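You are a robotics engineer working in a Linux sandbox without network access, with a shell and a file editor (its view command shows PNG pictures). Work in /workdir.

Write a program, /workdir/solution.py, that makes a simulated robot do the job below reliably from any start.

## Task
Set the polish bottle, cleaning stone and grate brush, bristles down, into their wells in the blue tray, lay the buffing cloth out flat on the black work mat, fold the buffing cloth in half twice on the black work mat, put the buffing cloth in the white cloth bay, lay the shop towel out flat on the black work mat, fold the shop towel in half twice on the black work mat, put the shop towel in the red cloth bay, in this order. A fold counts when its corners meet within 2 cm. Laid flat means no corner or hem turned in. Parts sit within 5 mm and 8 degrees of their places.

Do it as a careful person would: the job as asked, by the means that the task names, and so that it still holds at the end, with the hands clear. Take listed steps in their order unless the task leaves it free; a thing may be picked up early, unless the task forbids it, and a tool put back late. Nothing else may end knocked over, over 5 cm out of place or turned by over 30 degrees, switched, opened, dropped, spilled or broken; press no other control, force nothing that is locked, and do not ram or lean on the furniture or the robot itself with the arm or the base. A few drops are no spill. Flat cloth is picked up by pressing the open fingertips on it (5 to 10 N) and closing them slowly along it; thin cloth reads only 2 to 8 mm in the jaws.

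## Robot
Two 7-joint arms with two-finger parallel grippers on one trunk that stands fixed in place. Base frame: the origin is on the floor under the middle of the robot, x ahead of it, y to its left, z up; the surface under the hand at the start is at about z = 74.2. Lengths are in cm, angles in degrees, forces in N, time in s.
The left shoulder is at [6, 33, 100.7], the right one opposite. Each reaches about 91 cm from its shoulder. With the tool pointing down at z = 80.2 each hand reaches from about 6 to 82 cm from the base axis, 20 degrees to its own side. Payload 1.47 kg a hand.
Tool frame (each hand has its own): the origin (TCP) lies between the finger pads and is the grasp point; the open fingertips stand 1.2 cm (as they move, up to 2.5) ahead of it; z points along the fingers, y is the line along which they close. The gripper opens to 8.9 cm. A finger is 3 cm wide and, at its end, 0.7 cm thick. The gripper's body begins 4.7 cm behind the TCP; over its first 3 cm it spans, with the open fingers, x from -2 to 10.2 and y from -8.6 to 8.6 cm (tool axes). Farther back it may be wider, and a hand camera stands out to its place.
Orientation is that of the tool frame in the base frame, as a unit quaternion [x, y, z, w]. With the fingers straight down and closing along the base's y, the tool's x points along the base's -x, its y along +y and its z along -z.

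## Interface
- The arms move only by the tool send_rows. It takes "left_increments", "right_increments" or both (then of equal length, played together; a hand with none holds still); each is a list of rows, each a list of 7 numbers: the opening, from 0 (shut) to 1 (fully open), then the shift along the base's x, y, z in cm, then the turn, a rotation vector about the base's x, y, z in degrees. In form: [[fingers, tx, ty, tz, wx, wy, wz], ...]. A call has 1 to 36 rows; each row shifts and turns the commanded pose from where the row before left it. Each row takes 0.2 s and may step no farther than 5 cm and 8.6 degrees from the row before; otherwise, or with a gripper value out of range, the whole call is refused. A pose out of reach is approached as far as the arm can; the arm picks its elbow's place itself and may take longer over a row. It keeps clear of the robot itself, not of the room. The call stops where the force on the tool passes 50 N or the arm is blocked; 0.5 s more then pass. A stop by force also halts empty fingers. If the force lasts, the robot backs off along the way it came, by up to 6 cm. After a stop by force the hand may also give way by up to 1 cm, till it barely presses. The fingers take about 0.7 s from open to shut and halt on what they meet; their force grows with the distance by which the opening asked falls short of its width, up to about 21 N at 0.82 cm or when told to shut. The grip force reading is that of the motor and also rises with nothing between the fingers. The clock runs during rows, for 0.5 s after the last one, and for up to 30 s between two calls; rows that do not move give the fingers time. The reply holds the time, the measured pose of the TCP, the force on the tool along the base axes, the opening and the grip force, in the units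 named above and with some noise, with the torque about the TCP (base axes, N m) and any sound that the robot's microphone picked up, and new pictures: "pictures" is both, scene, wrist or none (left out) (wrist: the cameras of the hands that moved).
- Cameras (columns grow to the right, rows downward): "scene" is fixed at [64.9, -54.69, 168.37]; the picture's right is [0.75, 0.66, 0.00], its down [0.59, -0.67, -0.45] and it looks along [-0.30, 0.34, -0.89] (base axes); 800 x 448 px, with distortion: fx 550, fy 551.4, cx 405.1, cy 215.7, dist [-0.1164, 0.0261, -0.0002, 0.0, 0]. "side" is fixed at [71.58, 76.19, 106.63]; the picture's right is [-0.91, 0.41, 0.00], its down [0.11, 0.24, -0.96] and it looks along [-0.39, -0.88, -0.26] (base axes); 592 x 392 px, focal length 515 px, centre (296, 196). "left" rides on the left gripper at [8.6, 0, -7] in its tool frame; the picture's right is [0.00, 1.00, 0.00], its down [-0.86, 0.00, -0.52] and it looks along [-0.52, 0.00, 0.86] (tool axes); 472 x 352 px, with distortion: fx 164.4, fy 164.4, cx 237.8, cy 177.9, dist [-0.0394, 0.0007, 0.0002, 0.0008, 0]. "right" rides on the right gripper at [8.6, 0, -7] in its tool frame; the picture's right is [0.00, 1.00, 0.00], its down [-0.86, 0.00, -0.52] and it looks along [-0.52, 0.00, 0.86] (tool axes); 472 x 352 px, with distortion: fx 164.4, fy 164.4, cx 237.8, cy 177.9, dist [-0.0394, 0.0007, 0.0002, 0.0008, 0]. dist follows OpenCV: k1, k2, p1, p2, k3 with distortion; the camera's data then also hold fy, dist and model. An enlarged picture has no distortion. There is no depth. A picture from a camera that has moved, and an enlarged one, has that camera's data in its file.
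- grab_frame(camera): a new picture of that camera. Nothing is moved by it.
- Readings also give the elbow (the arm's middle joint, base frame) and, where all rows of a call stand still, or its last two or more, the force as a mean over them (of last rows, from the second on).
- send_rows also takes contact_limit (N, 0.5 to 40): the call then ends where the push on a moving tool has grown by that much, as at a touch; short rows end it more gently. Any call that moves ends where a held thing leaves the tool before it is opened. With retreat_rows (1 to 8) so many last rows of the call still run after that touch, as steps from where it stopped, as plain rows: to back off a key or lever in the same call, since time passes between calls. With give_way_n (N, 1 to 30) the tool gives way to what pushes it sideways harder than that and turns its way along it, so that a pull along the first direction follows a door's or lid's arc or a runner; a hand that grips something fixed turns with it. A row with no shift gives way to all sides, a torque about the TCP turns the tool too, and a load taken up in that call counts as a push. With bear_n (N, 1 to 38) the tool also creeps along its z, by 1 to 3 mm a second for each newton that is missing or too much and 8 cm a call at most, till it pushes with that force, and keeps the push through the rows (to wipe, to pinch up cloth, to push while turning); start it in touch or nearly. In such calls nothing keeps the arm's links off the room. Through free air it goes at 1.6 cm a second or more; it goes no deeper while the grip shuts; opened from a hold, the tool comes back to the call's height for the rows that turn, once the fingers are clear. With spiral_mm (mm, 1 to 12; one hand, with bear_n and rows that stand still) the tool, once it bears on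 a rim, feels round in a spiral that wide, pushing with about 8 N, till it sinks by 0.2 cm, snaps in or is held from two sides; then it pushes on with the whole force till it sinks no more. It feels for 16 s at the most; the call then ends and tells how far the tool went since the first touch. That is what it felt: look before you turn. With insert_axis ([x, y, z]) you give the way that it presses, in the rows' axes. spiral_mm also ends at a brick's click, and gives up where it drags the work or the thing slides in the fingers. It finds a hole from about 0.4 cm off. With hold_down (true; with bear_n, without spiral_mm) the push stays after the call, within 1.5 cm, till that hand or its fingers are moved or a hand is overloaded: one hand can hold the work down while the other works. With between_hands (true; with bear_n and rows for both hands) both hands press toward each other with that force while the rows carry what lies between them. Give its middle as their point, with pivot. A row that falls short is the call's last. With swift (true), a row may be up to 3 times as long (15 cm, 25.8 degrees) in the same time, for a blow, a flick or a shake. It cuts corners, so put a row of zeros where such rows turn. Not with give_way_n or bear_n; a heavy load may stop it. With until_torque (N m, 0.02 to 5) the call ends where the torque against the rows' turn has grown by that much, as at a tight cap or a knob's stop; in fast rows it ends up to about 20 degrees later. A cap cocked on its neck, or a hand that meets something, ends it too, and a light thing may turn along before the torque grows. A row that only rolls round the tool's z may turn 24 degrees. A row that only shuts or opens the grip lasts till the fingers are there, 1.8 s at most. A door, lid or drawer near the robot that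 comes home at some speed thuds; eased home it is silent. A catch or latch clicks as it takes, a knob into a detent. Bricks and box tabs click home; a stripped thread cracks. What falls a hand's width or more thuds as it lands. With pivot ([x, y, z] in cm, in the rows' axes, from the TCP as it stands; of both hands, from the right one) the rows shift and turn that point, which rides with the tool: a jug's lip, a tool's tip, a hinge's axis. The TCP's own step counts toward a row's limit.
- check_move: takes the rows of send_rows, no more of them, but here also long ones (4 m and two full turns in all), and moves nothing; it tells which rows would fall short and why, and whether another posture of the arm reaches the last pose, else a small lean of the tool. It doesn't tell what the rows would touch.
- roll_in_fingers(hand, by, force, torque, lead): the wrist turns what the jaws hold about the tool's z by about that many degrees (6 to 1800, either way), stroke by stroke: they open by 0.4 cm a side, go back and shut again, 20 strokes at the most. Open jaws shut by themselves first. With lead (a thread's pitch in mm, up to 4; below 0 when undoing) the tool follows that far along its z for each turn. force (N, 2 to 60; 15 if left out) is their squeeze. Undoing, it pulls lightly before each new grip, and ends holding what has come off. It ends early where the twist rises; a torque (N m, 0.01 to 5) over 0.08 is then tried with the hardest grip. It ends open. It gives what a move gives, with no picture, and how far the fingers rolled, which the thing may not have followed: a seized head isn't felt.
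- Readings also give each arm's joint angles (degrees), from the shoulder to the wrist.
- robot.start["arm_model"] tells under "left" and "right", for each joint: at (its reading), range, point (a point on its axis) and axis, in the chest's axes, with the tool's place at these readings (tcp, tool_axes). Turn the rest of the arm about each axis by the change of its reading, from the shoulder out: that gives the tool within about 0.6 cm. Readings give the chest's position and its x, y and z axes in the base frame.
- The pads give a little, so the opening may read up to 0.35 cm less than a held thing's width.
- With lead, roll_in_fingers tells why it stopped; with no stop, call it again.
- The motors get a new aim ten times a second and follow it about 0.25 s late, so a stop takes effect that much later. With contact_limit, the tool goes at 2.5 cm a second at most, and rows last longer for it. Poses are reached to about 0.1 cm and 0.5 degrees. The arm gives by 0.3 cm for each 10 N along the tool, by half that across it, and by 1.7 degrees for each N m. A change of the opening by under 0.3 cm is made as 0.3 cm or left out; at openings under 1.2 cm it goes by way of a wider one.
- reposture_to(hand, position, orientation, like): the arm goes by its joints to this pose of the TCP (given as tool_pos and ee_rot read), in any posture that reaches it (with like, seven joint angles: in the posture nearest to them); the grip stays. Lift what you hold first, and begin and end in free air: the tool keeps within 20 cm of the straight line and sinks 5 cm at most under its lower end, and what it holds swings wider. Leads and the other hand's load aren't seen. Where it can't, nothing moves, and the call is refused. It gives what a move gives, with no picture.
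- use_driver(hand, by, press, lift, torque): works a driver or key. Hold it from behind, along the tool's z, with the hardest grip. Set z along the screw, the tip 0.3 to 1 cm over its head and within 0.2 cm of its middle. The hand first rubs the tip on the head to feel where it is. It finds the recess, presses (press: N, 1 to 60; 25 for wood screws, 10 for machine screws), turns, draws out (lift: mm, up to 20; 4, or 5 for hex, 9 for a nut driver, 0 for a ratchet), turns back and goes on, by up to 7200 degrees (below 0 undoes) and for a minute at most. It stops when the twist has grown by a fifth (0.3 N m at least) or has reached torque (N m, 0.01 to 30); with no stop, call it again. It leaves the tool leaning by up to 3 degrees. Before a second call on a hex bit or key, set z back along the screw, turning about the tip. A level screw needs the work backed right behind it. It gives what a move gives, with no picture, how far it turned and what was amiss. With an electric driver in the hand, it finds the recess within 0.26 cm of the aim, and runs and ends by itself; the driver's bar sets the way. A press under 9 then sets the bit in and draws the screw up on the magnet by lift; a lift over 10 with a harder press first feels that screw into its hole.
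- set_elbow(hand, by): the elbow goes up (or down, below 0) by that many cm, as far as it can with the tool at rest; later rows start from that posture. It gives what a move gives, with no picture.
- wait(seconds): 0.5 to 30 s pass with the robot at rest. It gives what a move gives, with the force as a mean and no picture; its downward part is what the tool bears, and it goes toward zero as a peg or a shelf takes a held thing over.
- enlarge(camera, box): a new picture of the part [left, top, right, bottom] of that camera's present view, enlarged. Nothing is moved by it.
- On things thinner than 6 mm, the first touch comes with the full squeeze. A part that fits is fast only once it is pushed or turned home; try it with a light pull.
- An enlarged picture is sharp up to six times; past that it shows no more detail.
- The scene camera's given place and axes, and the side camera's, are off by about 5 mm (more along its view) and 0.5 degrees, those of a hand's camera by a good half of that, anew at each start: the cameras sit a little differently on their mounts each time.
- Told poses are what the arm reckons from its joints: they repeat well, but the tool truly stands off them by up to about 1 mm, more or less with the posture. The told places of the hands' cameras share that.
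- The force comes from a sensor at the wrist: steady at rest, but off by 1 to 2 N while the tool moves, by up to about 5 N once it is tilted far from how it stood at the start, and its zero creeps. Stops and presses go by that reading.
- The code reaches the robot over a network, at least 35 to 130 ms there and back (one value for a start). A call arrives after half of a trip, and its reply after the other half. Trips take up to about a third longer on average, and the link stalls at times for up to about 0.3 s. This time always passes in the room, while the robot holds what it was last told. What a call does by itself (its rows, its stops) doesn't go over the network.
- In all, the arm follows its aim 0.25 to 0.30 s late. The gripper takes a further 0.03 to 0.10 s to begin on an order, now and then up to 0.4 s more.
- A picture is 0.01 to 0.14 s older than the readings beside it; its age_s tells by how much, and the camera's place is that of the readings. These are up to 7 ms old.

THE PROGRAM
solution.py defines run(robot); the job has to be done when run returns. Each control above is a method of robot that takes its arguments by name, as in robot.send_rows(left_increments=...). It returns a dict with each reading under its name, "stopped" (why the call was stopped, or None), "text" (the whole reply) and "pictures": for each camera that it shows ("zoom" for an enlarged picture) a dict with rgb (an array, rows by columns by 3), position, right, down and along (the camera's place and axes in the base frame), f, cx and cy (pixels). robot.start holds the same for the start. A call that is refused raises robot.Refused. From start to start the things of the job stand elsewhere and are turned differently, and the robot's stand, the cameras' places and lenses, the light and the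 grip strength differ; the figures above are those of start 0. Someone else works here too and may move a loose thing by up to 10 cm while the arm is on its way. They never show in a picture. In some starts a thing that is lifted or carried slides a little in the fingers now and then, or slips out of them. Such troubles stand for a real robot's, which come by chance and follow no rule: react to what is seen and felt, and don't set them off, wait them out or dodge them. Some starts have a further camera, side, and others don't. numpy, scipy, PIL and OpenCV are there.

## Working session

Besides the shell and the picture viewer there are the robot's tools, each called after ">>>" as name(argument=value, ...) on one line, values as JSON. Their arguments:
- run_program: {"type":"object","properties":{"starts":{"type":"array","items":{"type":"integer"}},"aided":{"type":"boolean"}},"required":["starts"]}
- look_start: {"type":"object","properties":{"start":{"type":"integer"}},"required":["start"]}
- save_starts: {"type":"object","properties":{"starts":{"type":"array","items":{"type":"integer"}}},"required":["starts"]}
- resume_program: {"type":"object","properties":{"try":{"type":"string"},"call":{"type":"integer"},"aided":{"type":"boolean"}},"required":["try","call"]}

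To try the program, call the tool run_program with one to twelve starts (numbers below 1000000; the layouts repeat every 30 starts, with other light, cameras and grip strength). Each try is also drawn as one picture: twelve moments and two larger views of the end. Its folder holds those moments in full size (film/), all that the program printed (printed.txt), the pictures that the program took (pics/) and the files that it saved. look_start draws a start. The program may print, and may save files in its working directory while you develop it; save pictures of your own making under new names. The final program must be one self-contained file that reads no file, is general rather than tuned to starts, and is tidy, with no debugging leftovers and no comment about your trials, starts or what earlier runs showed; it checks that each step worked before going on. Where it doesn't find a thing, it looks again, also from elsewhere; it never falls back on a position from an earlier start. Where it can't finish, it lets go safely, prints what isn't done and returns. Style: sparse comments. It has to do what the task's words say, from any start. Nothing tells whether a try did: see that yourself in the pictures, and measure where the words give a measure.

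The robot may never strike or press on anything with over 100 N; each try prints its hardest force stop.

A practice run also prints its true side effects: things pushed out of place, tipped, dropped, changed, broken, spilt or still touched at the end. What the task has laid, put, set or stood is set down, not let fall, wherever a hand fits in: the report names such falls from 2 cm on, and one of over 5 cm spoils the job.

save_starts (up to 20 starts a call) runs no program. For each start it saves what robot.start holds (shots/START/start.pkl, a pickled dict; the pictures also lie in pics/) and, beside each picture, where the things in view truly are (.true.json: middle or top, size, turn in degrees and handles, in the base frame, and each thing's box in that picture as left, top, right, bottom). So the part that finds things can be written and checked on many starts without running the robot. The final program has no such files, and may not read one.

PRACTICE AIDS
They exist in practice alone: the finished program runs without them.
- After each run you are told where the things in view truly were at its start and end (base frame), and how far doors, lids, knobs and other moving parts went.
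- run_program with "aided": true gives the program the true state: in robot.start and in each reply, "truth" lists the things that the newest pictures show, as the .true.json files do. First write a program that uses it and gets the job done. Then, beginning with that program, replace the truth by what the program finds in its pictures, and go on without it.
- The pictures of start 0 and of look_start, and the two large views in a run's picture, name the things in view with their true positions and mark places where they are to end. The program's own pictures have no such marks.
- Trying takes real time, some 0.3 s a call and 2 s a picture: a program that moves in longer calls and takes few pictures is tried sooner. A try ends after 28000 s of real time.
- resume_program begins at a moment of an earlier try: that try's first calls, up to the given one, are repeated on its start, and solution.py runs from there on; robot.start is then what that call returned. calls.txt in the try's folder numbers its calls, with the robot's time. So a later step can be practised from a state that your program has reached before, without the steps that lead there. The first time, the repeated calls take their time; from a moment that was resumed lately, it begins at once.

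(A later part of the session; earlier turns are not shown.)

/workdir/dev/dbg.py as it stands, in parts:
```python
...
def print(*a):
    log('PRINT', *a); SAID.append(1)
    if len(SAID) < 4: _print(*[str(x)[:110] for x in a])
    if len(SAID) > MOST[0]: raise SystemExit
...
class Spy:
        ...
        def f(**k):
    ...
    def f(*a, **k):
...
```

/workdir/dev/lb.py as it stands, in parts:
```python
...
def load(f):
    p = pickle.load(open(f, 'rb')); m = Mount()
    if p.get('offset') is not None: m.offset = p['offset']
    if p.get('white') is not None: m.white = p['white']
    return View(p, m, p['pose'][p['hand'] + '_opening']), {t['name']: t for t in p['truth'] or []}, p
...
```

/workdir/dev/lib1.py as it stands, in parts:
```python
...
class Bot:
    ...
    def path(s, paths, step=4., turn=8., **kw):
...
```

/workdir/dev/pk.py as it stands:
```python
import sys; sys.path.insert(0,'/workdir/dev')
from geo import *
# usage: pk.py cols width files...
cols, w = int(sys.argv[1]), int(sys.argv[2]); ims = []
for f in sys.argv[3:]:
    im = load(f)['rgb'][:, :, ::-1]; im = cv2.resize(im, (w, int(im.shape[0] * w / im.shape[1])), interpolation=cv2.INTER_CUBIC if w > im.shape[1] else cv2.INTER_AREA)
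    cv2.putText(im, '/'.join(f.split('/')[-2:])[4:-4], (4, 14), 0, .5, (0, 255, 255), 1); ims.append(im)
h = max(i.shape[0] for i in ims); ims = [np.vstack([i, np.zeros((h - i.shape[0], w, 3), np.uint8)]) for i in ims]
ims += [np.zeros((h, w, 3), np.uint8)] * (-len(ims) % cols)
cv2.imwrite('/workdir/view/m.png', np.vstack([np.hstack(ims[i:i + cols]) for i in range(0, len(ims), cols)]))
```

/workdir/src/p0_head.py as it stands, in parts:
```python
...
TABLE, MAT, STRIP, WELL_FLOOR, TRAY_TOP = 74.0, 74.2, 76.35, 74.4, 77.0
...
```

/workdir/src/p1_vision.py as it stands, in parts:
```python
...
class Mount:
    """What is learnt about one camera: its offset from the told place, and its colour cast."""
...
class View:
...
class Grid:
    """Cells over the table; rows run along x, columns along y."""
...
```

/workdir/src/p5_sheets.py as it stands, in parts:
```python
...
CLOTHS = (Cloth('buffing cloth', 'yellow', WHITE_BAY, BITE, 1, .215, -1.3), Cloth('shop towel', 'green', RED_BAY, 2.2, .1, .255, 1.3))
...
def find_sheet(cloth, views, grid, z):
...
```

```bash
cd /workdir; sed -n '/def scoop/,/def square_up/p' dev/p6_104.py; grep -n "^TUNE\|^LIFT\|^SLIDE" dev/p6_104.py; grep -n -A22 "^second_fold" runs/116_start4/log.txt | head -24 | cut -c1-200; for s in 14 15; do grep -B4 "PRINT buffing cloth: the cloth is not where" runs/116_start$s/log.txt | cut -c1-220; done;  grep -B6 "PRINT shop towel: the cloth is not where" runs/116_start8/log.txt | cut -c1-220
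```

```text
    def scoop(self, grip):
        """One finger slides under the edge, the other closes on it from above."""
        for depth, width in ((1.5, 4.5), (2.1, 3.5), (1, 4)):
            stages = np.linspace((depth, width), (depth + .3, 1.3), 9)
            self.go('right', dict(grip.under(*stages[0]), rows=6), dict(rows=1), *[grip.under(*stage) for stage in stages], dict(rows=1), may_empty=True)
            self.go('right', dict(grip.under(depth + .3, .4), width=0), may_empty=True)
            if self.now['right_gripper_force'] < 11:
                self.shut(['right'])
            HOOK(self, 'closed')
            if self.opening('right') < .7:
                break
        self.check_pinch(['right'])

    def lift_packet(self, sheet):
        """Takes the packet by its last crease while the left hand holds it still, and lifts it till it hangs free."""
        out = sheet.outs[0]
        place = sheet.corners[NEAR_LEFT] + leftward(out) * SCOOP_FROM_HEM + out * 13
        grip = self.aim(sheet, lambda s: {'right': Grip(s.edge(place, out), out, bearing(out) - 90 * self.cloth.face * np.sign(self.cloth.bay[0]))})['right']
        self.go('right', grip.under(-1, 4.5, 5), grip.under(-.8, 4.5, .6), dict(grip.under(-.6, 4.5), rows=3))
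        pin, yaw = sheet.edge(place, -out) + out * 3.9, bearing(out) + 360
        self.fly({'left': (vec(pin - out * 5, 86), yaw)}, 88)
        self.press({'left': ([(pin, 1.2), (pin, .3)], yaw)}, None, 4, out * 12, hold_down=True)
        self.go('left', dict(rows=3), bear_n=12, hold_down=True, may_empty=True)
        self.scoop(grip)
        self.go('left', dict(by=.6 * UP, rows=2), dict(by=vec(-out, 3)), dict(by=vec(-out * 14, 12), lean=(0, 0)), may_empty=True)
        HOOK(self, 'scooped')
        self.park('left')
        here = self.place('right')[:2]
        self.go('right', *[dict(to=vec(here - out * back, z), lean=-out * lean) for back, z, lean in LIFT_OFF], step=2)
        self.go('right', dict(yaw=min(self.yaw('right'), -130)))
        self.raise_elbow('right')

    def put_away(self, sheet):
        """Draws the packet in over the bay's outer wall, so that it lies down in one piece."""
        self.refit_tray()
        self.lift_packet(sheet)
        side, yaw = np.sign(self.cloth.bay[0]), bearing(self.tray.axes[:, 0]) - 270
        outward, hem = self.tray.axes[:2, :2].T * side
        bay = self.in_tray(self.cloth.bay)[:2] + self.cloth.face * hem * (6 - SCOOP_FROM_HEM)
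        self.go('right', dict(to=vec(max(bay[0], 40), bay[1], 104), yaw=yaw), step=3)
        self.raise_elbow('right', 8)
        HOOK(self, 'over')
        self.last_seen = bay
        tilt = side * toward(np.clip(bearing(bay - SHOULDER['right']), -4, 4))
        self.go('right', *[dict(to=vec(bay + outward * s, z), lean=tilt * lean) for s, z, lean in SLIDE_IN], step=1.5)
        self.check_pinch(['right'])
        self.go('right', dict(by=vec(-outward * .4, .3), width=2.4, rows=2), dict(by=vec(-outward, 2), rows=3), dict(by=3 * UP), dict(z=92, lean=(0, 0)), may_empty=True)

    def square_up(self, bottom, ways, room, enough):
9:LIFT_OFF = ((1.5, 81.4, 20), (5, 85.9, 5), (9, 88.9, 0), (10, 93.4, 0), (10, 104, 0))
10:SLIDE_IN = ((4, 99, 30), (11.5, 95, 30), (10.5, 91, 30), (4, 86.5, 30), (-.5, 82.5, 30), (-6.2, 77.8, 30))
14:TUNE = dict(bear=6, bite=1.7)
314:second_fold ([area 374 corners [[35.0, -22.0], [48.0, -23.2], [49.0, 4.9], [35.0, 5.9]] sides [13.08 28.05 14.02 27.82] gaps [0.32 0.44 0.43 0.58]] 3.40)
315-aim ([area 374 corners [[35.0, -22.0], [48.0, -23.2], [49.0, 4.9], [35.0, 5.9]] sides [13.08 28.05 14.02 27.82] gaps [0.32 0.44 0.43 0.58]] )
316-   #127 t236.8 send  r [ 36.78 -20.77  85.98] F[-0.3, -0.1, 0.4] op 2.34 gf 0.0 ey -38 j7 -145 J[46, -19, -25, 154, -11] 
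317-   #128 look right
318- -> aim {right:[[ 36.6  -22.15] yaw -5]}
319-pinch ({right:[[ 36.6  -22.15] yaw -5]} 6)
320-   #129 t238.3 send  r [ 36.72 -21.15  77.35] F[-0.1, 0.2, 1.0] op 4.72 gf 0.8 ey -32 j7 -156 J[50, -2, -30, 158, 2] 
321-   #130 t239.5 send  r [ 36.69 -21.2   76.77] F[-0.1, 0.0, 0.7] op 4.72 gf 0.0 ey -32 j7 -157 J[50, -1, -30, 159, 3] 
322-   #131 t242.6 send {'bear_n': 6} r [ 36.89 -19.46  76.77] F[0.0, -1.5, 2.5] op 0.53 gf 9.1 ey -31 j7 -165 J[51, 0, -28, 158, 15] 
323-   #132 t243.6 send  r [ 36.88 -19.48  76.78] F[0.0, -0.9, 1.1] op 0.53 gf 8.6 ey -31 j7 -165 J[51, 0, -28, 158, 15] 
324-   #133 t244.7 send  r [ 36.87 -19.41  76.88] F[0.0, -0.4, 1.1] op 0.38 gf 28.1 ey -31 j7 -165 J[51, 0, -28, 158, 14] 
325-   #134 zoom right
326-      true [[35.5,5.9,74.3],[35.5,-20.7,74.3],[34.7,-19.5,74.4],[34.6,5.0,75.4]] d [26.6  1.4 24.5  1.7 25.4 25.7] open 0.48 top 76.5
327-RESULT   hook right op 0.38 2.42 gf 28.1
328-   #135 t246.1 send  r [ 36.2  -19.33  77.25] F[-0.1, 1.1, 1.8] op 0.38 gf 28.1 ey -32 j7 -107 J[38, -4, -20, 164, -51] 
329-aim ([area 374 corners [[35.0, -22.0], [48.0, -23.2], [49.0, 4.9], [35.0, 5.9]] sides [13.08 28.05 14.02 27.82] gaps [0.32 0.44 0.43 0.58]]  4)
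330-   #136 t249.1 send  l [ 46.31 -21.68  85.96] F[0.2, -0.3, -0.2] op 2.42 gf 0.0 ey 14 j7 52 J[47, 50, 12, 62, -10] 
331-   #137 look left
332-      true [[35.5,5.7,74.3],[35.5,-21.1,74.3],[34.7,-19.8,74.5],[34.5,4.7,75.4]] d [26.8  1.5 24.5  1.8 25.5 25.8] open 0.48 top 77.1
333-PRINT buffing cloth: the cloth is not where it was
334-withdraw ()
335-   #138 t250.1 send  r [ 36.19 -19.36  77.24] F[0.1, 1.2, 2.0] op 0.38 gf 28.3 ey -32 j7 -107 J[38, -4, -20, 164, -51] 
336-   #139 t252.5 send  l [ 46.24 -21.62  86.02] F[0.2, -0.5, 0.1] op 2.42 gf 0.2 ey 14 j7 52 J[47, 49, 12, 63, -9] 
--
lift_packet ([area 187 corners [[34.4, -3.4], [49.4, -3.6], [50.3, 10.0], [36.0, 10.2]] sides [15.   13.58 14.29 13.62] gaps [0.52 0.67 1.26 0.4 ]])
aim ([area 187 corners [[34.4, -3.4], [49.4, -3.6], [50.3, 10.0], [36.0, 10.2]] sides [15.   13.58 14.29 13.62] gaps [0.52 0.67 1.26 0.4 ]] )
   #166 t288.0 send  r [48.4   3.13 86.03] F[0.2, 0.3, 0.2] op 0.0 gf 23.1 ey -22 j7 -47 J[42, 23, -1, 105, 1] 
   #167 look right
PRINT buffing cloth: the cloth is not where it was
lift_packet ([area 180 corners [[32.2, 1.9], [47.0, 2.7], [48.0, 15.7], [33.6, 15.5]] sides [14.83 13.04 14.41 13.75] gaps [0.83 0.71 1.54 0.62]])
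aim ([area 180 corners [[32.2, 1.9], [47.0, 2.7], [48.0, 15.7], [33.6, 15.5]] sides [14.83 13.04 14.41 13.75] gaps [0.83 0.71 1.54 0.62]] )
   #163 t295.2 send  r [46.09  8.1  86.03] F[0.3, 0.0, 0.0] op 0.0 gf 19.7 ey -21 j7 -37 J[42, 26, 4, 100, -2] 
   #164 look right
PRINT buffing cloth: the cloth is not where it was
   #255 t460.2 send  r [ 34.93 -22.13  84.04] F[0.8, -0.1, 0.1] op 1.77 gf 0.1 ey -35 j7 -161 J[22, -19, -1, 160, -1] 
aim ([area 761 corners [[33.4, -23.1], [62.3, -22.1], [60.5, 5.1], [32.4, 4.9]] sides [28.92 27.3  28.12 28.07] gaps [0.17 0.46 0.24 0.24]] )
   #256 t463.3 send  l [59.28  3.33 85.93] F[0.6, 0.3, -0.6] op 0.0 gf 17.9 ey 22 j7 121 J[33, 33, -4, 90, 2] r [ 60.67 -18.37  85.9 ] F[0.6, -0.1, -0.1] op 1.77 gf 0.0 ey -28 j7 -80 J[19, 25, -4, 102, 2] 
   #257 look right
      true [[32.5,4.8,74.3],[33.6,-22.3,75.0],[61.0,-22.4,74.3],[60.4,5.2,74.3]] d [27.1 27.4 27.6 27.9 39.4 38.4] open 0.99 top 75.0
   #258 look left
PRINT shop towel: the cloth is not where it was
```

```bash
cd /workdir; cat dev/geo.py | head -40; grep -n "class View" -A62 src/p1_vision.py; python3 dev/pk.py 3 472 runs/116_start4/v128.pkl runs/116_start4/v137.pkl runs/116_start14/v167.pkl
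```

```text
import numpy as np, cv2, pickle, json
np.set_printoptions(precision=2, suppress=True, linewidth=200)
def proj(p, X):
    X = np.asarray(X, float); d = X - np.asarray(p['position'])
    z = d @ np.asarray(p['along']); x = d @ np.asarray(p['right']) / z; y = d @ np.asarray(p['down']) / z
    if p.get('dist') is not None:
        k1, k2, p1, p2, k3 = p['dist']; r2 = x * x + y * y; k = 1 + r2 * (k1 + r2 * (k2 + r2 * k3))
        x, y = x * k + 2 * p1 * x * y + p2 * (r2 + 2 * x * x), y * k + p1 * (r2 + 2 * y * y) + 2 * p2 * x * y
    return np.stack([p['cx'] + p['f'] * x, p['cy'] + p.get('fy', p['f']) * y], -1)
def ortho(p, x0, x1, y0, y1, z, res=10):
    xs = np.arange(x0, x1, 1 / res); ys = np.arange(y0, y1, 1 / res)
    X, Y = np.meshgrid(xs, ys, indexing='ij')
    uv = proj(p, np.stack([X, Y, np.full_like(X, z)], -1)).astype(np.float32)
    return cv2.remap(p['rgb'], uv[..., 0] - .5, uv[..., 1] - .5, cv2.INTER_CUBIC)
def load(f):
    if f.endswith('.pkl'): return pickle.load(open(f, 'rb'))
    p = json.load(open(f[:-4] + '.json')); p['rgb'] = cv2.imread(f)[:, :, ::-1].copy(); return p
11:class View:
12-    def __init__(self, picture, mount, opening=None):
13-        self.mount, self.opening = mount, opening
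14-        self.told_axes = np.array([picture[k] for k in ('right', 'down', 'along')], float)
15-        self.told_place = vec(picture['position'])
16-        self.focal = vec(picture['f'], picture.get('fy') or picture['f'])
17-        self.centre = vec(picture['cx'], picture['cy']) - .5
18-        self.dist = picture.get('dist')
19-        self.rgb = cv2.GaussianBlur(np.asarray(picture['rgb'], np.float32)[..., :3], (0, 0), .6) + 4
20-        if mount.white is None:
21-            mount.white = self.neutral()
22-        self.rgb /= mount.white
23-
24-    @property
25-    def place(self):
26-        return self.told_place + self.mount.offset[:3] @ self.told_axes
27-
28-    @property
29-    def axes(self):
30-        return turn(self.mount.offset[3:]) @ self.told_axes
31-
32-    def neutral(self):
33-        """The cast of the grey table and the black mat, which fill most of the work area."""
34-        rgb, seen = self.plan(Grid((25, -45), (70, 45), 1), TABLE)
35-        tint = np.log(rgb[seen] / rgb[seen][:, 1:2])
36-        mode = vec(.1, 0, -.1)
37-        for radius in (.4, .25, .15, .1, .1):
38-            near = np.linalg.norm(tint - mode, axis=1) < radius
39-            mode = np.median(tint[near], axis=0) if near.any() else mode
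40-        return np.exp(mode).astype(np.float32)
41-
42-    def project(self, points):
43-        """Pixels of these points, and whether they are in view and clear of the own hand."""
44-        q = (np.asarray(points, float) - self.place) @ self.axes.T
45-        depth = np.maximum(q[..., 2], 1e-3)
46-        x, y = np.clip(q[..., 0] / depth, -2, 2), np.clip(q[..., 1] / depth, -2, 2)
47-        seen = q[..., 2] > 1
48-        if self.opening is not None:
49-            gap = (self.opening / 2 - .2) / 13
50-            seen &= (y < .08 + .08 * (self.opening / 8.9) ** 3) | ((np.abs(x) < gap) & (y < .6))
51-        if self.dist is not None:
52-            k1, k2, p1, p2, k3 = self.dist
53-            r2 = x * x + y * y
54-            k = 1 + r2 * (k1 + r2 * (k2 + r2 * k3))
55-            x, y = x * k + 2 * p1 * x * y + p2 * (r2 + 2 * x * x), y * k + p1 * (r2 + 2 * y * y) + 2 * p2 * x * y
56-        uv = np.stack([x, y], -1) * self.focal + self.centre
57-        seen &= ((uv > 1) & (uv < vec(self.rgb.shape[1::-1]) - 2)).all(-1)
58-        return uv, seen
59-
60-    def sample(self, uv):
61-        return cv2.remap(self.rgb, uv.astype(np.float32), None, cv2.INTER_LINEAR, borderMode=cv2.BORDER_REPLICATE)
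62-
63-    def plan(self, grid, z):
64-        """The picture as seen from straight above, true for things at height z."""
65-        uv, seen = self.project(np.dstack([grid.xy, np.full(grid.shape, z)]))
66-        return self.sample(uv), seen
67-
68-
69-class Grid:
70-    """Cells over the table; rows run along x, columns along y."""
71-
72-    def __init__(self, low, high, cell):
73-        self.low, self.cell = vec(low), cell
```

View /workdir/view/m.png

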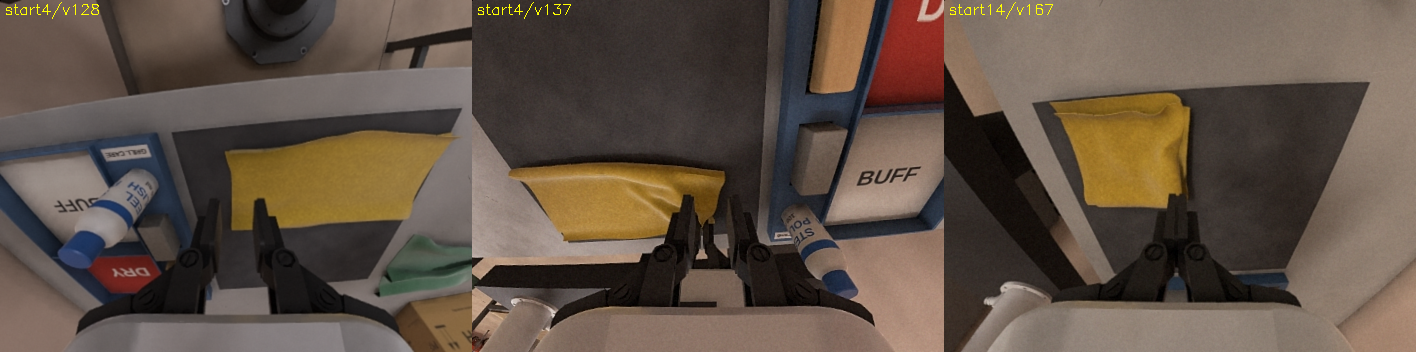

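```bash
cd /workdir; cat > dev/rp.py <<'E'
import sys, pickle, glob
exec(''.join(open(f).read() for f in sorted(glob.glob('/workdir/src/p[0-8]*.py'))))
np.set_printoptions(precision=2, suppress=True, linewidth=200)
def view(f):
    p = pickle.load(open(f, 'rb')); m = Mount(); m.offset, m.white = p['offset'], p['white']
    return View(p, m, p['pose'][p['hand'] + '_opening'])
E
cat > /tmp/t.py <<'E'
exec(open('/workdir/dev/rp.py').read())
import os
for d,first,close in (('116_start4',(125,126),137),('116_start14',(None),167)):
    fs=sorted(glob.glob(f'/workdir/runs/{d}/v*.pkl')); print([os.path.basename(f)[1:4] for f in fs if 120<int(f[-7:-4])<170])
ims=[]
for d,ns in (('116_start4',(125,126)),('116_start4',(125,126,137))):
    V=[view(f'/workdir/runs/{d}/v{n}.pkl') for n in ns]
    s=find_sheet(CLOTHS[0],V,Grid((25,-35),(70,20),.15),MAT+.1); print(s.corners, s.sides); print(s.rim[(s.rim[:,0]>44)&(s.rim[:,1]<-15)][::6].round(1).tolist())
E
python3 /tmp/t.py; grep -n "look" runs/116_start14/log.txt | sed -n 38,60p | tr '\n' ' '
```

```text
['125', '126', '128', '134', '137', '143', '144', '146', '152', '158', '159', '161', '167']
['129', '130', '132', '138', '141', '148', '153', '156', '157', '160', '161', '163', '165', '167']
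[[ 34.99 -22.01]
 [ 48.04 -23.1 ]
 [ 48.95   4.89]
 [ 34.95   5.8 ]] [13.09 28.01 14.03 27.81]
[[44.0, -22.4], [44.9, -22.4], [45.8, -22.6], [46.7, -22.9], [47.6, -23.0], [47.9, -22.1], [48.1, -21.2], [48.1, -20.3], [48.1, -19.4], [47.9, -18.5], [48.1, -17.6], [48.1, -16.7], [48.2, -15.8]]
[[ 34.99 -21.29]
 [ 44.59 -23.87]
 [ 49.22   4.9 ]
 [ 34.95   5.78]] [ 9.94 29.14 14.29 27.06]
[[44.0, -23.2], [44.6, -22.6], [44.8, -21.7], [44.6, -20.9], [44.8, -20.0], [45.1, -19.1], [45.2, -18.2], [45.8, -17.6], [46.0, -16.7], [46.1, -15.8]]
380:   #165 look right 389:   #167 look right 397:   #172 look left 398:   #173 look right 406:   #176 look right 414:   #179 look right 416:   #181 look right 425:   #183 look right 441:   #195 look right 446:   #198 look right 454:   #203 look right 461:   #207 look right 469:   #209 look right 478:   #217 look right 484:   #220 look right 495:   #222 look left 507:   #228 look left 511:   #230 look left 522:   #236 look left 534:   #242 look left 546:   #248 look left 553:   #251 look right 554:   #252 look left 
```

```bash
cd /workdir; for s in 0 7 3 14; do grep -h "RESULT   corners\|RESULT yellow \(fold1\|fold2\|unbrushed\|square\)" runs/116_start$s/log.txt | head -5; echo; done; python3 dev/tb.py 116 yellow unbrushed,fold2,bay,square; python3 dev/f2.py buffing 116 | cut -c1-210
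```

```text
RESULT yellow fold1 #122 [-0.1,0.1,1.2] [0.5,-0.2,1.1] max 1.2
RESULT yellow unbrushed #147 c0 [28.4,5.5,74.4] rel [[0.0,-0.6,1.6],[-0.1,0.6,0.8],[0.2,-0.6,0.0]] max 1.7 xy 1.2
RESULT yellow fold2 #151 c0 [28.4,5.5,74.3] rel [[-1.2,-0.8,1.6],[-0.5,0.6,0.9],[0.2,-0.5,0.1]] max 2.2 xy 1.6
RESULT   corners gap 1.9 shift [-1.4,0.2] err c0 [-0.0,-0.1] c1 [-0.0,0.0] c2 [-0.1,-0.0]
RESULT yellow square #161 c0 [28.4,5.5,74.3] rel [[-0.6,-0.3,1.4],[-0.5,0.7,0.9],[0.2,-0.5,0.1]] max 1.6 xy 1.4

RESULT yellow fold1 #123 [-0.4,0.5,1.2] [0.9,0.0,1.2] max 1.5
RESULT yellow unbrushed #146 c0 [35.0,5.5,74.3] rel [[-0.4,-0.5,1.5],[-0.3,0.7,1.0],[0.5,-0.3,0.1]] max 1.7 xy 1.3
RESULT yellow fold2 #150 c0 [35.0,5.5,74.3] rel [[-1.4,-0.3,1.3],[-1.1,0.8,0.8],[0.5,-0.2,0.1]] max 2.2 xy 1.9
RESULT   corners gap 1.8 shift [-1.6,0.0] err c0 [0.3,0.1] c1 [0.1,0.1] c2 [-0.1,-0.0]
RESULT yellow square #197 c0 [36.0,-50.2,74.9] rel [[-0.1,-0.7,-0.4],[0.6,-2.4,-0.4],[1.7,-0.2,0.0]] max 2.5 xy 2.5

RESULT yellow fold1 #138 [-0.3,0.4,1.2] [0.4,-0.1,1.2] max 1.3
RESULT yellow unbrushed #163 c0 [39.7,15.8,74.3] rel [[0.5,-0.8,1.7],[-0.2,-0.1,1.0],[0.4,0.0,0.2]] max 1.9 xy 1.0
RESULT yellow fold2 #167 c0 [39.7,15.8,74.3] rel [[0.5,-0.8,1.7],[-0.2,-0.1,1.0],[0.4,0.0,0.2]] max 1.9 xy 1.0
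RESULT   corners gap 1.6 shift [0.8,0.6] err c0 [0.1,-0.2] c1 [0.0,0.1] c2 [-0.1,0.0]
RESULT yellow square #214 c0 [39.6,-39.2,74.6] rel [[1.7,1.0,-0.1],[-0.7,-0.8,-0.1],[0.6,-1.9,-0.1]] max 3.1 xy 3.1

RESULT yellow fold1 #130 [-0.4,0.3,1.2] [0.8,0.0,1.1] max 1.4
RESULT yellow unbrushed #153 c0 [35.9,10.4,74.3] rel [[0.1,-0.9,1.5],[-0.3,0.1,1.1],[0.5,-0.3,0.2]] max 1.8 xy 1.1
RESULT yellow fold2 #157 c0 [35.9,10.4,74.3] rel [[0.1,-0.9,1.5],[-0.3,0.2,1.1],[0.5,-0.3,0.2]] max 1.8 xy 1.2
RESULT   corners gap 1.6 shift [0.2,0.8] err c0 [0.1,-0.1] c1 [0.1,0.0] c2 [-0.3,-0.1]
RESULT yellow fold2 #173 c0 [35.9,10.4,74.3] rel [[0.1,-0.9,1.5],[-0.3,0.2,1.1],[0.5,-0.3,0.2]] max 1.8 xy 1.2

 0 unb(0,-6,16|1,6,8|-2,-6)1.7 fol(12,-8,16|5,6,9|-2,-5)2.2 squ(3,6,14|-7,5,9|5,-2)1.6 bay(-59,-11,-2|-1,14,6|1,-9)6.4 squ(-63,2,-2|-4,27,6|-2,-4)6.5
 1 unb(-1,-5,14|5,-2,10|-3,-4)1.5 fol(-1,-5,14|5,-2,10|-3,-4)1.5 bay(3,47,24|-11,81,27|-41,28)8.6
 2 unb(-8,0,12|-2,7,8|-6,0)1.4 fol(-8,0,12|-2,7,7|-6,0)1.4 bay(-21,-13,-2|9,-11,-2|1,-11)3.0 squ(-23,-1,-3|8,-5,-3|0,-6)3.1
 3 unb(-5,-8,17|2,-1,10|-4,0)1.9 fol(-5,-8,17|2,-1,10|-4,0)1.9 bay(-6,-27,-2|13,-3,-2|23,-16)3.1 squ(-10,-17,-1|8,7,-1|19,-6)3.1
 4 unb(-111,-111,16|5,22,8|14,-10)17.7 fol(-111,-111,16|5,22,8|14,-10)17.7 squ(113,-107,15|2,30,12|15,18)17.6
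 7 unb(4,-5,15|3,7,10|-5,-3)1.7 fol(14,-3,13|11,8,8|-5,-2)2.2 bay(14,-11,-2|31,-19,-2|8,-30)3.6 squ(7,1,-4|24,-6,-4|2,-17)2.5
 8 unb(-5,-4,15|3,-1,9|-7,-3)1.6 fol(-5,-4,15|3,-1,10|-7,-3)1.6 bay(-8,-12,0|-29,2,14|6,-14)4.1 squ(-9,-3,0|-30,11,14|5,-6)4.1
 9 unb(1,-5,13|8,-1,8|-4,-1)1.4 fol(1,-5,13|8,-1,8|-4,-1)1.4 bay(14,-25,-3|11,-5,-2|14,-14)2.9 squ(12,-15,-4|10,5,-3|12,-4)2.0
10 unb(-6,-5,15|5,4,11|-2,-2)1.7 fol(-6,-5,15|5,4,11|-2,-2)1.7 bay(-15,-24,-2|3,8,-1|6,-9)3.7 squ(-18,-13,-5|0,18,-3|4,0)3.6
11 unb(1,-5,13|8,-3,9|-4,-2)1.4 fol(1,-5,13|8,-3,9|-4,-2)1.4 bay(-2,-21,0|4,-5,0|8,-12)2.1 squ(-2,-12,-2|4,3,-2|8,-4)1.6
14 unb(-1,-9,15|3,1,11|-5,-3)1.8 fol(-1,-9,15|3,2,11|-5,-3)1.8 fol(-1,-9,15|3,2,11|-5,-3)1.8 bay(-4,-15,0|-20,5,0|4,-11)2.9 squ(-6,-7,0|-22,13,0|2,-3)2.9
15 unb(3,-9,14|5,2,10|1,-6)1.7 fol(3,-9,14|5,2,10|1,-6)1.7 fol(3,-9,14|5,2,10|1,-6)1.7 bay(2,-8,-2|18,-8,-2|1,-9)2.0 squ(-1,3,-5|15,3,-5|-1,-2)1.7
116_0  b3.4 top-bot [-1,1,12] z1 0 F[-15,47] op0.8 0.35 | pinch c1[-15,3,-26] c2[-19,2,-21] dc3[-3,-3] in2.9 | lift c1[-9,0,-28] c2[-14,0,-24] dc3[4,-5] | end c1[-12,-8] c2[-5,6] dc3[-1,-4] 2.2
116_1  b3.4 top-bot [-3,2,12] z1 0 F[-36,62] op0.66 0.35 | pinch c1[-15,2,-25] c2[-21,2,-21] dc3[-3,-2] in2.9 | lift c1[-9,0,-28] c2[-16,0,-25] dc3[4,-6] | end c1[1,-5] c2[-5,-2] dc3[1,-3] 1.5
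116_10 b3.4 top-bot [-2,3,12] z1 0 F[-28,39] op0.48 0.35 | pinch c1[-14,3,-26] c2[-23,2,-22] dc3[-2,-3] in2.8 | lift c1[-8,0,-28] c2[-18,0,-27] dc3[4,-6] | end c1[6,-5] c2[-5,4] dc3[2,-2] 1.7
116_11 b3.4 top-bot [-4,4,12] z1 0 F[-37,58] op0.55 0.37 | pinch c1[-15,3,-26] c2[-22,2,-22] dc3[-3,-3] in3.0 | lift c1[-8,-1,-28] c2[-17,-1,-26] dc3[2,-6] | end c1[-1,-5] c2[-8,-3] dc3[-2,-2] 1.4
116_14 b3.4 top-bot [-4,3,12] z1 0 F[-40,95] op0.56 0.36 | pinch c1[-16,3,-25] c2[-24,3,-21] dc3[-1,-1] in2.6 | lift c1[-10,0,-29] c2[-18,0,-26] dc3[3,-4] | end c1[1,-9] c2[-3,2] dc3[-2,-4] 1.8
116_15 b3.4 top-bot [-1,3,12] z1 0 F[-34,81] op0.56 0.35 | pinch c1[-14,3,-25] c2[-20,3,-21] dc3[0,0] in2.7 | lift c1[-8,0,-28] c2[-15,0,-25] dc3[6,-6] | end c1[-3,-9] c2[-5,2] dc3[-1,-5] 1.7
116_2  b3.4 top-bot [-5,4,12] z1 0 F[-49,93] op0.53 0.36 | pinch c1[-15,2,-25] c2[-24,2,-20] dc3[0,-1] in2.9 | lift c1[-8,0,-28] c2[-18,0,-25] dc3[5,-5] | end c1[8,0] c2[2,7] dc3[2,-3] 1.4
116_3  b3.4 top-bot [-3,4,12] z1 0 F[-38,70] op0.52 0.4 | pinch c1[-14,2,-25] c2[-21,2,-22] dc3[0,0] in2.9 | lift c1[-9,-1,-27] c2[-17,-1,-25] dc3[5,-4] | end c1[5,-8] c2[-2,-1] dc3[1,0] 1.9
116_4  b3.4 top-bot [-2,6,15] z1 0 F[-15,25] op0.53 0.38 | pinch c1[-14,-13,-26] c2[-22,-1,-25] dc3[-10,-10] in2.7 | FAIL
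116_7  b3.4 top-bot [-4,5,12] z1 0 F[-27,47] op0.67 0.37 | pinch c1[-14,3,-26] c2[-24,3,-22] dc3[-1,0] in2.8 | lift c1[-7,0,-28] c2[-18,-1,-26] dc3[4,-4] | end c1[-14,-3] c2[-11,8] dc3[-2,-3] 2.2
116_8  b3.4 top-bot [-3,4,12] z1 0 F[-26,43] op0.52 0.39 | pinch c1[-14,3,-25] c2[-21,2,-21] dc3[-1,-1] in2.8 | lift c1[-8,0,-28] c2[-16,0,-25] dc3[5,-5] | end c1[5,-4] c2[-3,-1] dc3[1,-4] 1.6
116_9  b3.4 top-bot [-4,2,12] z1 0 F[-38,60] op0.57 0.36 | pinch c1[-14,3,-25] c2[-23,2,-21] dc3[0,0] in2.8 | lift c1[-8,0,-28] c2[-17,0,-25] dc3[6,-4] | end c1[-1,-5] c2[-8,-1] dc3[1,-1] 1.4
```

```bash
cd /workdir; for r in 09[0-9] 10[0-3]; do for d in runs/${r}_start*; do [ -f $d/log.txt ] && grep -q "^pack (shop" $d/log.txt && echo ${d:5:3}; done; done | uniq -c | tr '\n' ' '; for r in 097 099 103; do python3 dev/tb.py $r green v,fold1,right,fold2,P 2>/dev/null| cut -c1-230; grep -h "^second_fold" runs/${r}_start*/log.txt | awk '{print $NF}' | sort | uniq -c | tr '\n' ' '; echo; done
```

```text
      8 096      11 097      11 098      12 099       4 102  0  1:[-0.4,0.0,1.2][-0.4,-0.2,1.1] R0.35 !there is no room for both ha! !there is no room for both ha! !there is no room for both ha! !there is no room for both ha! !there is no room for both ha! !there is no room for both ha!
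 1  1:[-0.6,0.6,1.3][0.5,0.4,1.1] R0.31 fol(3,-5,5|8,1,0|-5,2)1.4
 3  1:[-0.5,0.2,1.3][-0.1,0.1,1.1] R1.08 fol(-105,-104,35|-1,4,9|4,-1)15.3
 4 
 8  1:[-0.8,0.2,1.3][0.0,0.8,1.1] R1.09 fol(-12,-8,6|5,5,4|6,5)2.2
 9  1:[-0.1,-0.1,1.1][-0.3,0.1,1.1] R0.88 fol(-3,-10,6|4,5,2|5,-1)1.7
10  1:[-0.2,0.3,1.4][-0.1,0.6,1.2] R1.08 fol(-85,-112,27|1,1,12|4,4)14.8
13  1:[-1.0,0.6,1.2][0.4,0.5,1.2] R0.4 fol(-4,2,6|5,7,1|-1,2)1.1
14  1:[-0.4,-0.1,1.0][-0.1,0.1,1.2] R0.33 fol(-4,-1,6|-1,8,0|3,-1)1.1
16  1:[-0.6,0.0,1.2][-0.5,-0.1,1.1] R0.84 fol(-6,-11,7|8,2,3|7,-4)2.0
19  1:[-0.6,0.4,1.4][0.0,0.2,1.1] R0.99 fol(-9,-20,8|5,5,7|2,-1)2.9
26  1:[-0.7,0.2,1.2][0.0,0.2,1.1] R1.08 fol(-98,-107,27|6,0,9|1,0)15.0
     23 3.40) 
 0 0.4,1.6,0,3.4 1:[-0.2,0.5,1.4][-0.1,0.5,1.1] R0.29 fol(-12,-2,4|-10,22,-2|11,-12)4.2
 3 0.4,1.6,34,2.7 1:[-0.5,0.9,1.2][0.5,0.4,1.0] R0.24 !the two layers are not both! 1:[-0.4,0.4,0.9][0.5,0.4,1.0] 1:[-0.1,0.0,1.3][0.2,-0.2,1.0] R0.24 !the two layers are not both! 1:[0.0,-0.2,1.3][0.3,-0.2,1.0] R0.24 !the two lay
 6 0,0,0,3.4 1:[-0.3,0.3,1.3][0.2,0.2,1.2] R0.24 !the two layers are not both! 1:[-0.4,0.5,-0.1][-0.6,-0.9,1.2] 1:[1.9,-1.5,0.0][-0.8,-3.0,1.0] 1:[0.6,-1.2,1.0][-0.8,-2.2,1.1] 1:[0.4,-0.8,0.8][-0.5,-1.2,1.2] R0.32 fol(-14,3,4|-11,
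 9 0,0,34,2.7 1:[-0.3,0.4,1.2][0.1,-0.1,1.2] R0.29 fol(-3,15,8|3,4,6|7,-9)2.7
10 0.4,0,0,2.7 1:[-1.1,0.7,0.3][-0.1,0.4,1.2] 1:[3.0,-1.3,0.2][-0.4,-1.9,1.2] 1:[0.2,-0.6,0.7][-0.4,-1.1,1.2] !stopped in row 3 (right hand! 1:[0.2,-0.6,0.7][-0.4,-1.1,1.2] R0.24 !the two layers are not both! 1:[-0.1,-1.1,0.5][-0.
12 0.4,0.8,34,2.7 1:[-1.1,1.0,1.0][0.2,0.8,1.1] R0.23 !the two layers are not both! 1:[-1.7,0.4,0.1][0.1,0.6,1.1] 1:[-1.1,0.0,0.5][-0.2,-0.2,1.1] R0.23 !the two layers are not both! 1:[-0.9,0.0,0.2][-0.1,-0.2,1.1] 1:[3.3,-3.3,-0.1
16 0.4,0,34,3.4 1:[-0.8,0.6,1.2][0.1,0.4,1.1] R0.25 !the two layers are not both! 1:[-1.2,0.4,0.5][0.1,0.3,1.1] 1:[3.2,-2.8,0.1][-0.6,-2.5,1.1] 1:[1.0,-1.1,1.1][-0.5,-0.4,1.2] R0.21 !the two layers are not both! 1:[0.4,-0.3,1.0][-
17 0,0.8,0,3.4 !PRINT {cloth.name} is not fo!
18 0,1.6,0,2.7 1:[-0.6,0.2,1.4][-0.2,0.1,1.1] !stopped in row 3 (right hand! 1:[-0.6,0.2,1.4][-0.2,0.1,1.1] R0.28 fol(-4,-7,5|-4,21,0|12,-13)3.8
19 0,1.6,34,3.4 1:[-0.6,0.3,1.3][-0.4,0.1,1.1] R0.28 fol(-4,-10,5|-2,18,0|13,-11)3.4
25 0.4,0.8,0,2.7 1:[-1.4,1.1,1.2][0.0,0.8,1.2] 1:[-0.6,0.4,1.3][-0.1,0.0,1.2] R0.3 fol(-10,-11,7|11,-3,1|6,0)2.3
26 0,0.8,34,3.4 1:[-0.4,0.2,1.3][-0.2,0.1,1.2] R0.24 !the two layers are not both! 1:[-0.8,0.5,0.4][-1.0,-1.2,1.1] R0.88 !the two layers are not both! 1:[-0.1,-0.4,1.1][-1.0,-1.2,1.1] R0.84 !the two layers are not both! 1:[0.3,-0.
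      1 0.24]])       1 0.37]])       1 0.38]])       1 0.42]])       1 0.43]])       4 0.44]])       1 0.45]])       1 0.46]])       1 0.47]])       1 0.48]])       1 0.49]])       3 0.53]])       1 0.54]])       1 0.55]])       1 0.56]])       3 0.57]])       1 0.64]])       1 0.65]])       1 0.72]])       1 0.73]])       1 0.74]])       1 0.75]])       1 0.82]])       1 0.85]])       2 0.86]])       1 1.02]])       1 1.08]])       1 1.11]])       1 1.15]])       1 1.19]])       1 1.23]])       1 1.27]])       1 1.29]])       1 1.33]])       1 1.35]])       1 1.43]])       1 ]]) 
18 1,3.4
```

```bash
cd /workdir; diff <(sed -n '/^class Grip/,/^class Folder/p;/def pinch/,/def corner_grip/p;/def crimp/,/def smooth_off/p;/def second_fold/,/def shows/p' runs/097_start1/solution.py | head -120) <(sed -n '/^class Grip/,/^class Folder/p;/def pinch/,/def corner_grip/p;/def crimp/,/def smooth_off/p;/def second_fold/,/def shows/p' src/p6_cloth.py) | grep '^<' | head -70; for s in 1 9 10; do grep -A16 "^second_fold" runs/097_start$s/log.txt | tail -17 | grep -A8 "^pinch" | cut -c1-130; done
```

```text
<     def __init__(self, edge, out, yaw, layers=1, bite=LONG_BITE - .1):
<         self.edge, self.out, self.yaw, self.layers, self.bite = edge, out, yaw, layers, bite
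<         return self.pose(width, 35, inward, .45 + above, -1)
<     def pinch(self, grips):
<         self.move({h: g.sweep() for h, g in grips.items()}, bear_n=6, may_empty=True)
<         self.move({h: [dict(by=-.22 * self.axes(h)[:, 2], rows=2)] for h in grips}, may_empty=True)
<     def shut(self, hands):
<             loose = [h for h in loose if self.now[h + '_gripper_force'] < 11]
<         self.check_pinch(hands)
<         wide, narrow = (grip.pose(width, 0, LONG_BITE, .1, 1) for width in (2.8, 2.8 - TUNE['crimp']))
<         self.go('right', grip.pose(2.8, 0, LONG_BITE, .8, 1), dict(wide, rows=3))
<         self.go('right', dict(rows=3), dict(by=(narrow['to'] - wide['to']) * (1, 1, 0), width=narrow['width'], rows=5), bear_n=6, may_empty=True)
<         self.go('right', dict(by=1.5 * UP, width=1.8, rows=2), dict(z=84), may_empty=True)
<     def second_fold(self, cloth, sheet, flat, bite):
<         start, goal = (flat.corners[k] if norm(flat.corners[k] - sheet.corners[k]) < 1.6 else sheet.corners[k] for k in (NEAR_RIGHT, NEAR_LEFT))
<         self.pinch(self.aim(cloth, sheet, lambda s: {'right': Grip(s.edge(start + far * INSET, out), out, bearing(far), 2, bite)}))
<         if self.shows(cloth, [start + far * a - out * b for a in (.8, 1.4, 2, 2.6) for b in (.3, .7, 1.1, 1.5)]):
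<             raise Trouble('the lower layer stayed behind')
<         self.pinch(self.aim(cloth, sheet, lambda s: {'left': Grip(s.edge(place, out), out, bearing(far) + 180, 2, LONG_BITE)}, 4))
<         leans, bites = {'left': -14, 'right': 12}, {'left': LONG_BITE, 'right': bite}
<         self.move({h: [dict(by=vec(-out + far * (.6 if h == 'left' else .1), 3), lean=far * leans[h])] for h in HANDS}, step=2)
<             across = -leftward(ahead)
<             line = goal + across * (inset + TUNE['inset'] + (self.place(h) - self.place('right'))[:2] @ far)
<             paths[h] = [dict(to=vec(line - ahead * (s + (LONG_BITE - bites[h]) * (s - CLOTH / 2) / 11), z), yaw=bearing(across) + 180 * (h == 'left'),
<         HOOK(self, 'land')
<         self.smooth_off(ahead, {'left': (3.9, 1.2), 'right': (bite + .5, .45)})
<     def shows(self, cloth, spots):
pinch ({right:[[ 30.26 -13.55] yaw -4]})
   #325 t578.2 send  r [ 30.31 -12.56  77.31] F[-0.1, 0.5, -0.3] op 4.68 gf 0.0 ey -32 j7 -137 J[58, -5, -19, 161, 0] 
   #326 t579.4 send  r [ 30.28 -12.6   76.86] F[-0.3, 0.4, 0.1] op 4.68 gf 0.2 ey -31 j7 -138 J[58, -3, -19, 162, 1] 
   #327 t582.4 send {'bear_n': 6} r [ 30.62 -10.8   76.87] F[-0.2, -4.5, 6.5] op 0.97 gf 5.6 ey -30 j7 -145 J[60, -2, -19, 161, 12
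   #328 t583.5 send  r [ 30.59 -10.81  76.95] F[1.4, -1.0, 2.6] op 0.94 gf 4.7 ey -30 j7 -145 J[60, -2, -18, 161, 12] 
   #329 t584.5 send  r [ 30.55 -10.67  77.  ] F[1.3, 1.2, 2.3] op 0.31 gf 25.4 ey -30 j7 -146 J[60, -2, -18, 161, 13] 
   #330 zoom right
      true [[28.6,14.6,74.3],[30.1,-10.6,76.3],[28.9,-10.5,77.0],[29.1,14.9,75.4]] d [25.3  1.4 25.5  1.2 25.2 25.5] open 0.47 top
RESULT   hook right op 0.31 2.38 gf 25.4
pinch ({right:[[34.5  -8.93] yaw -2]})
   #260 t453.3 send  r [34.52 -7.97 77.37] F[-0.7, -0.5, -0.1] op 4.63 gf 0.2 ey -27 j7 -143 J[55, 6, -14, 149, 7] 
   #261 t454.4 send  r [34.55 -7.98 76.76] F[-0.4, -0.5, 0.1] op 4.63 gf 0.4 ey -27 j7 -143 J[55, 7, -14, 149, 8] 
   #262 t457.4 send {'bear_n': 6} r [34.7  -6.22 76.86] F[0.0, -1.8, 3.2] op 0.99 gf 15.2 ey -26 j7 -150 J[53, 8, -10, 148, 16] 
   #263 t458.4 send  r [34.63 -6.16 76.9 ] F[0.6, -0.1, 0.4] op 0.99 gf 14.7 ey -26 j7 -150 J[53, 7, -10, 148, 16] 
   #264 t459.4 send  r [34.63 -6.14 76.91] F[0.5, 0.2, 0.1] op 0.88 gf 23.9 ey -26 j7 -150 J[53, 7, -10, 148, 16] 
   #265 zoom right
      true [[33.4,18.9,74.3],[34.3,-6.2,76.4],[33.3,-5.8,77.0],[33.1,18.9,75.4]] d [25.2  1.2 24.8  1.1 24.8 25.1] open 0.51 top 7
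RESULT   hook right op 0.88 2.44 gf 23.9
pinch ({right:[[ 38.93 -13.72] yaw -5]})
   #255 t458.9 send  r [ 39.04 -12.86  77.33] F[0.0, 0.0, 0.2] op 4.73 gf 0.0 ey -28 j7 -150 J[46, 7, -14, 147, 8] 
   #256 t460.1 send  r [ 38.99 -12.68  76.81] F[0.2, -0.1, 0.2] op 4.73 gf 0.0 ey -27 j7 -151 J[46, 8, -14, 147, 8] 
   #257 t463.1 send {'bear_n': 6} r [ 39.26 -11.02  76.84] F[-1.3, -3.8, 6.3] op 1.23 gf 9.0 ey -27 j7 -157 J[44, 8, -10, 147, 17]
   #258 t464.7 send  r [ 39.21 -10.91  76.9 ] F[0.3, -1.1, 2.7] op 1.17 gf 17.0 ey -27 j7 -157 J[44, 8, -10, 147, 17] 
   #259 t466.1 send  r [ 39.22 -10.91  76.91] F[0.2, -1.0, 3.1] op 1.08 gf 27.7 ey -27 j7 -157 J[44, 8, -10, 147, 17] 
   #260 zoom right
      true [[38.1,13.8,74.3],[38.2,-11.1,75.6],[37.7,-10.3,74.9],[37.9,14.3,75.4]] d [24.9  1.2 24.6  1.2 24.1 25.4] open 0.5 top 
RESULT   hook right op 1.08 2.4 gf 27.7
```

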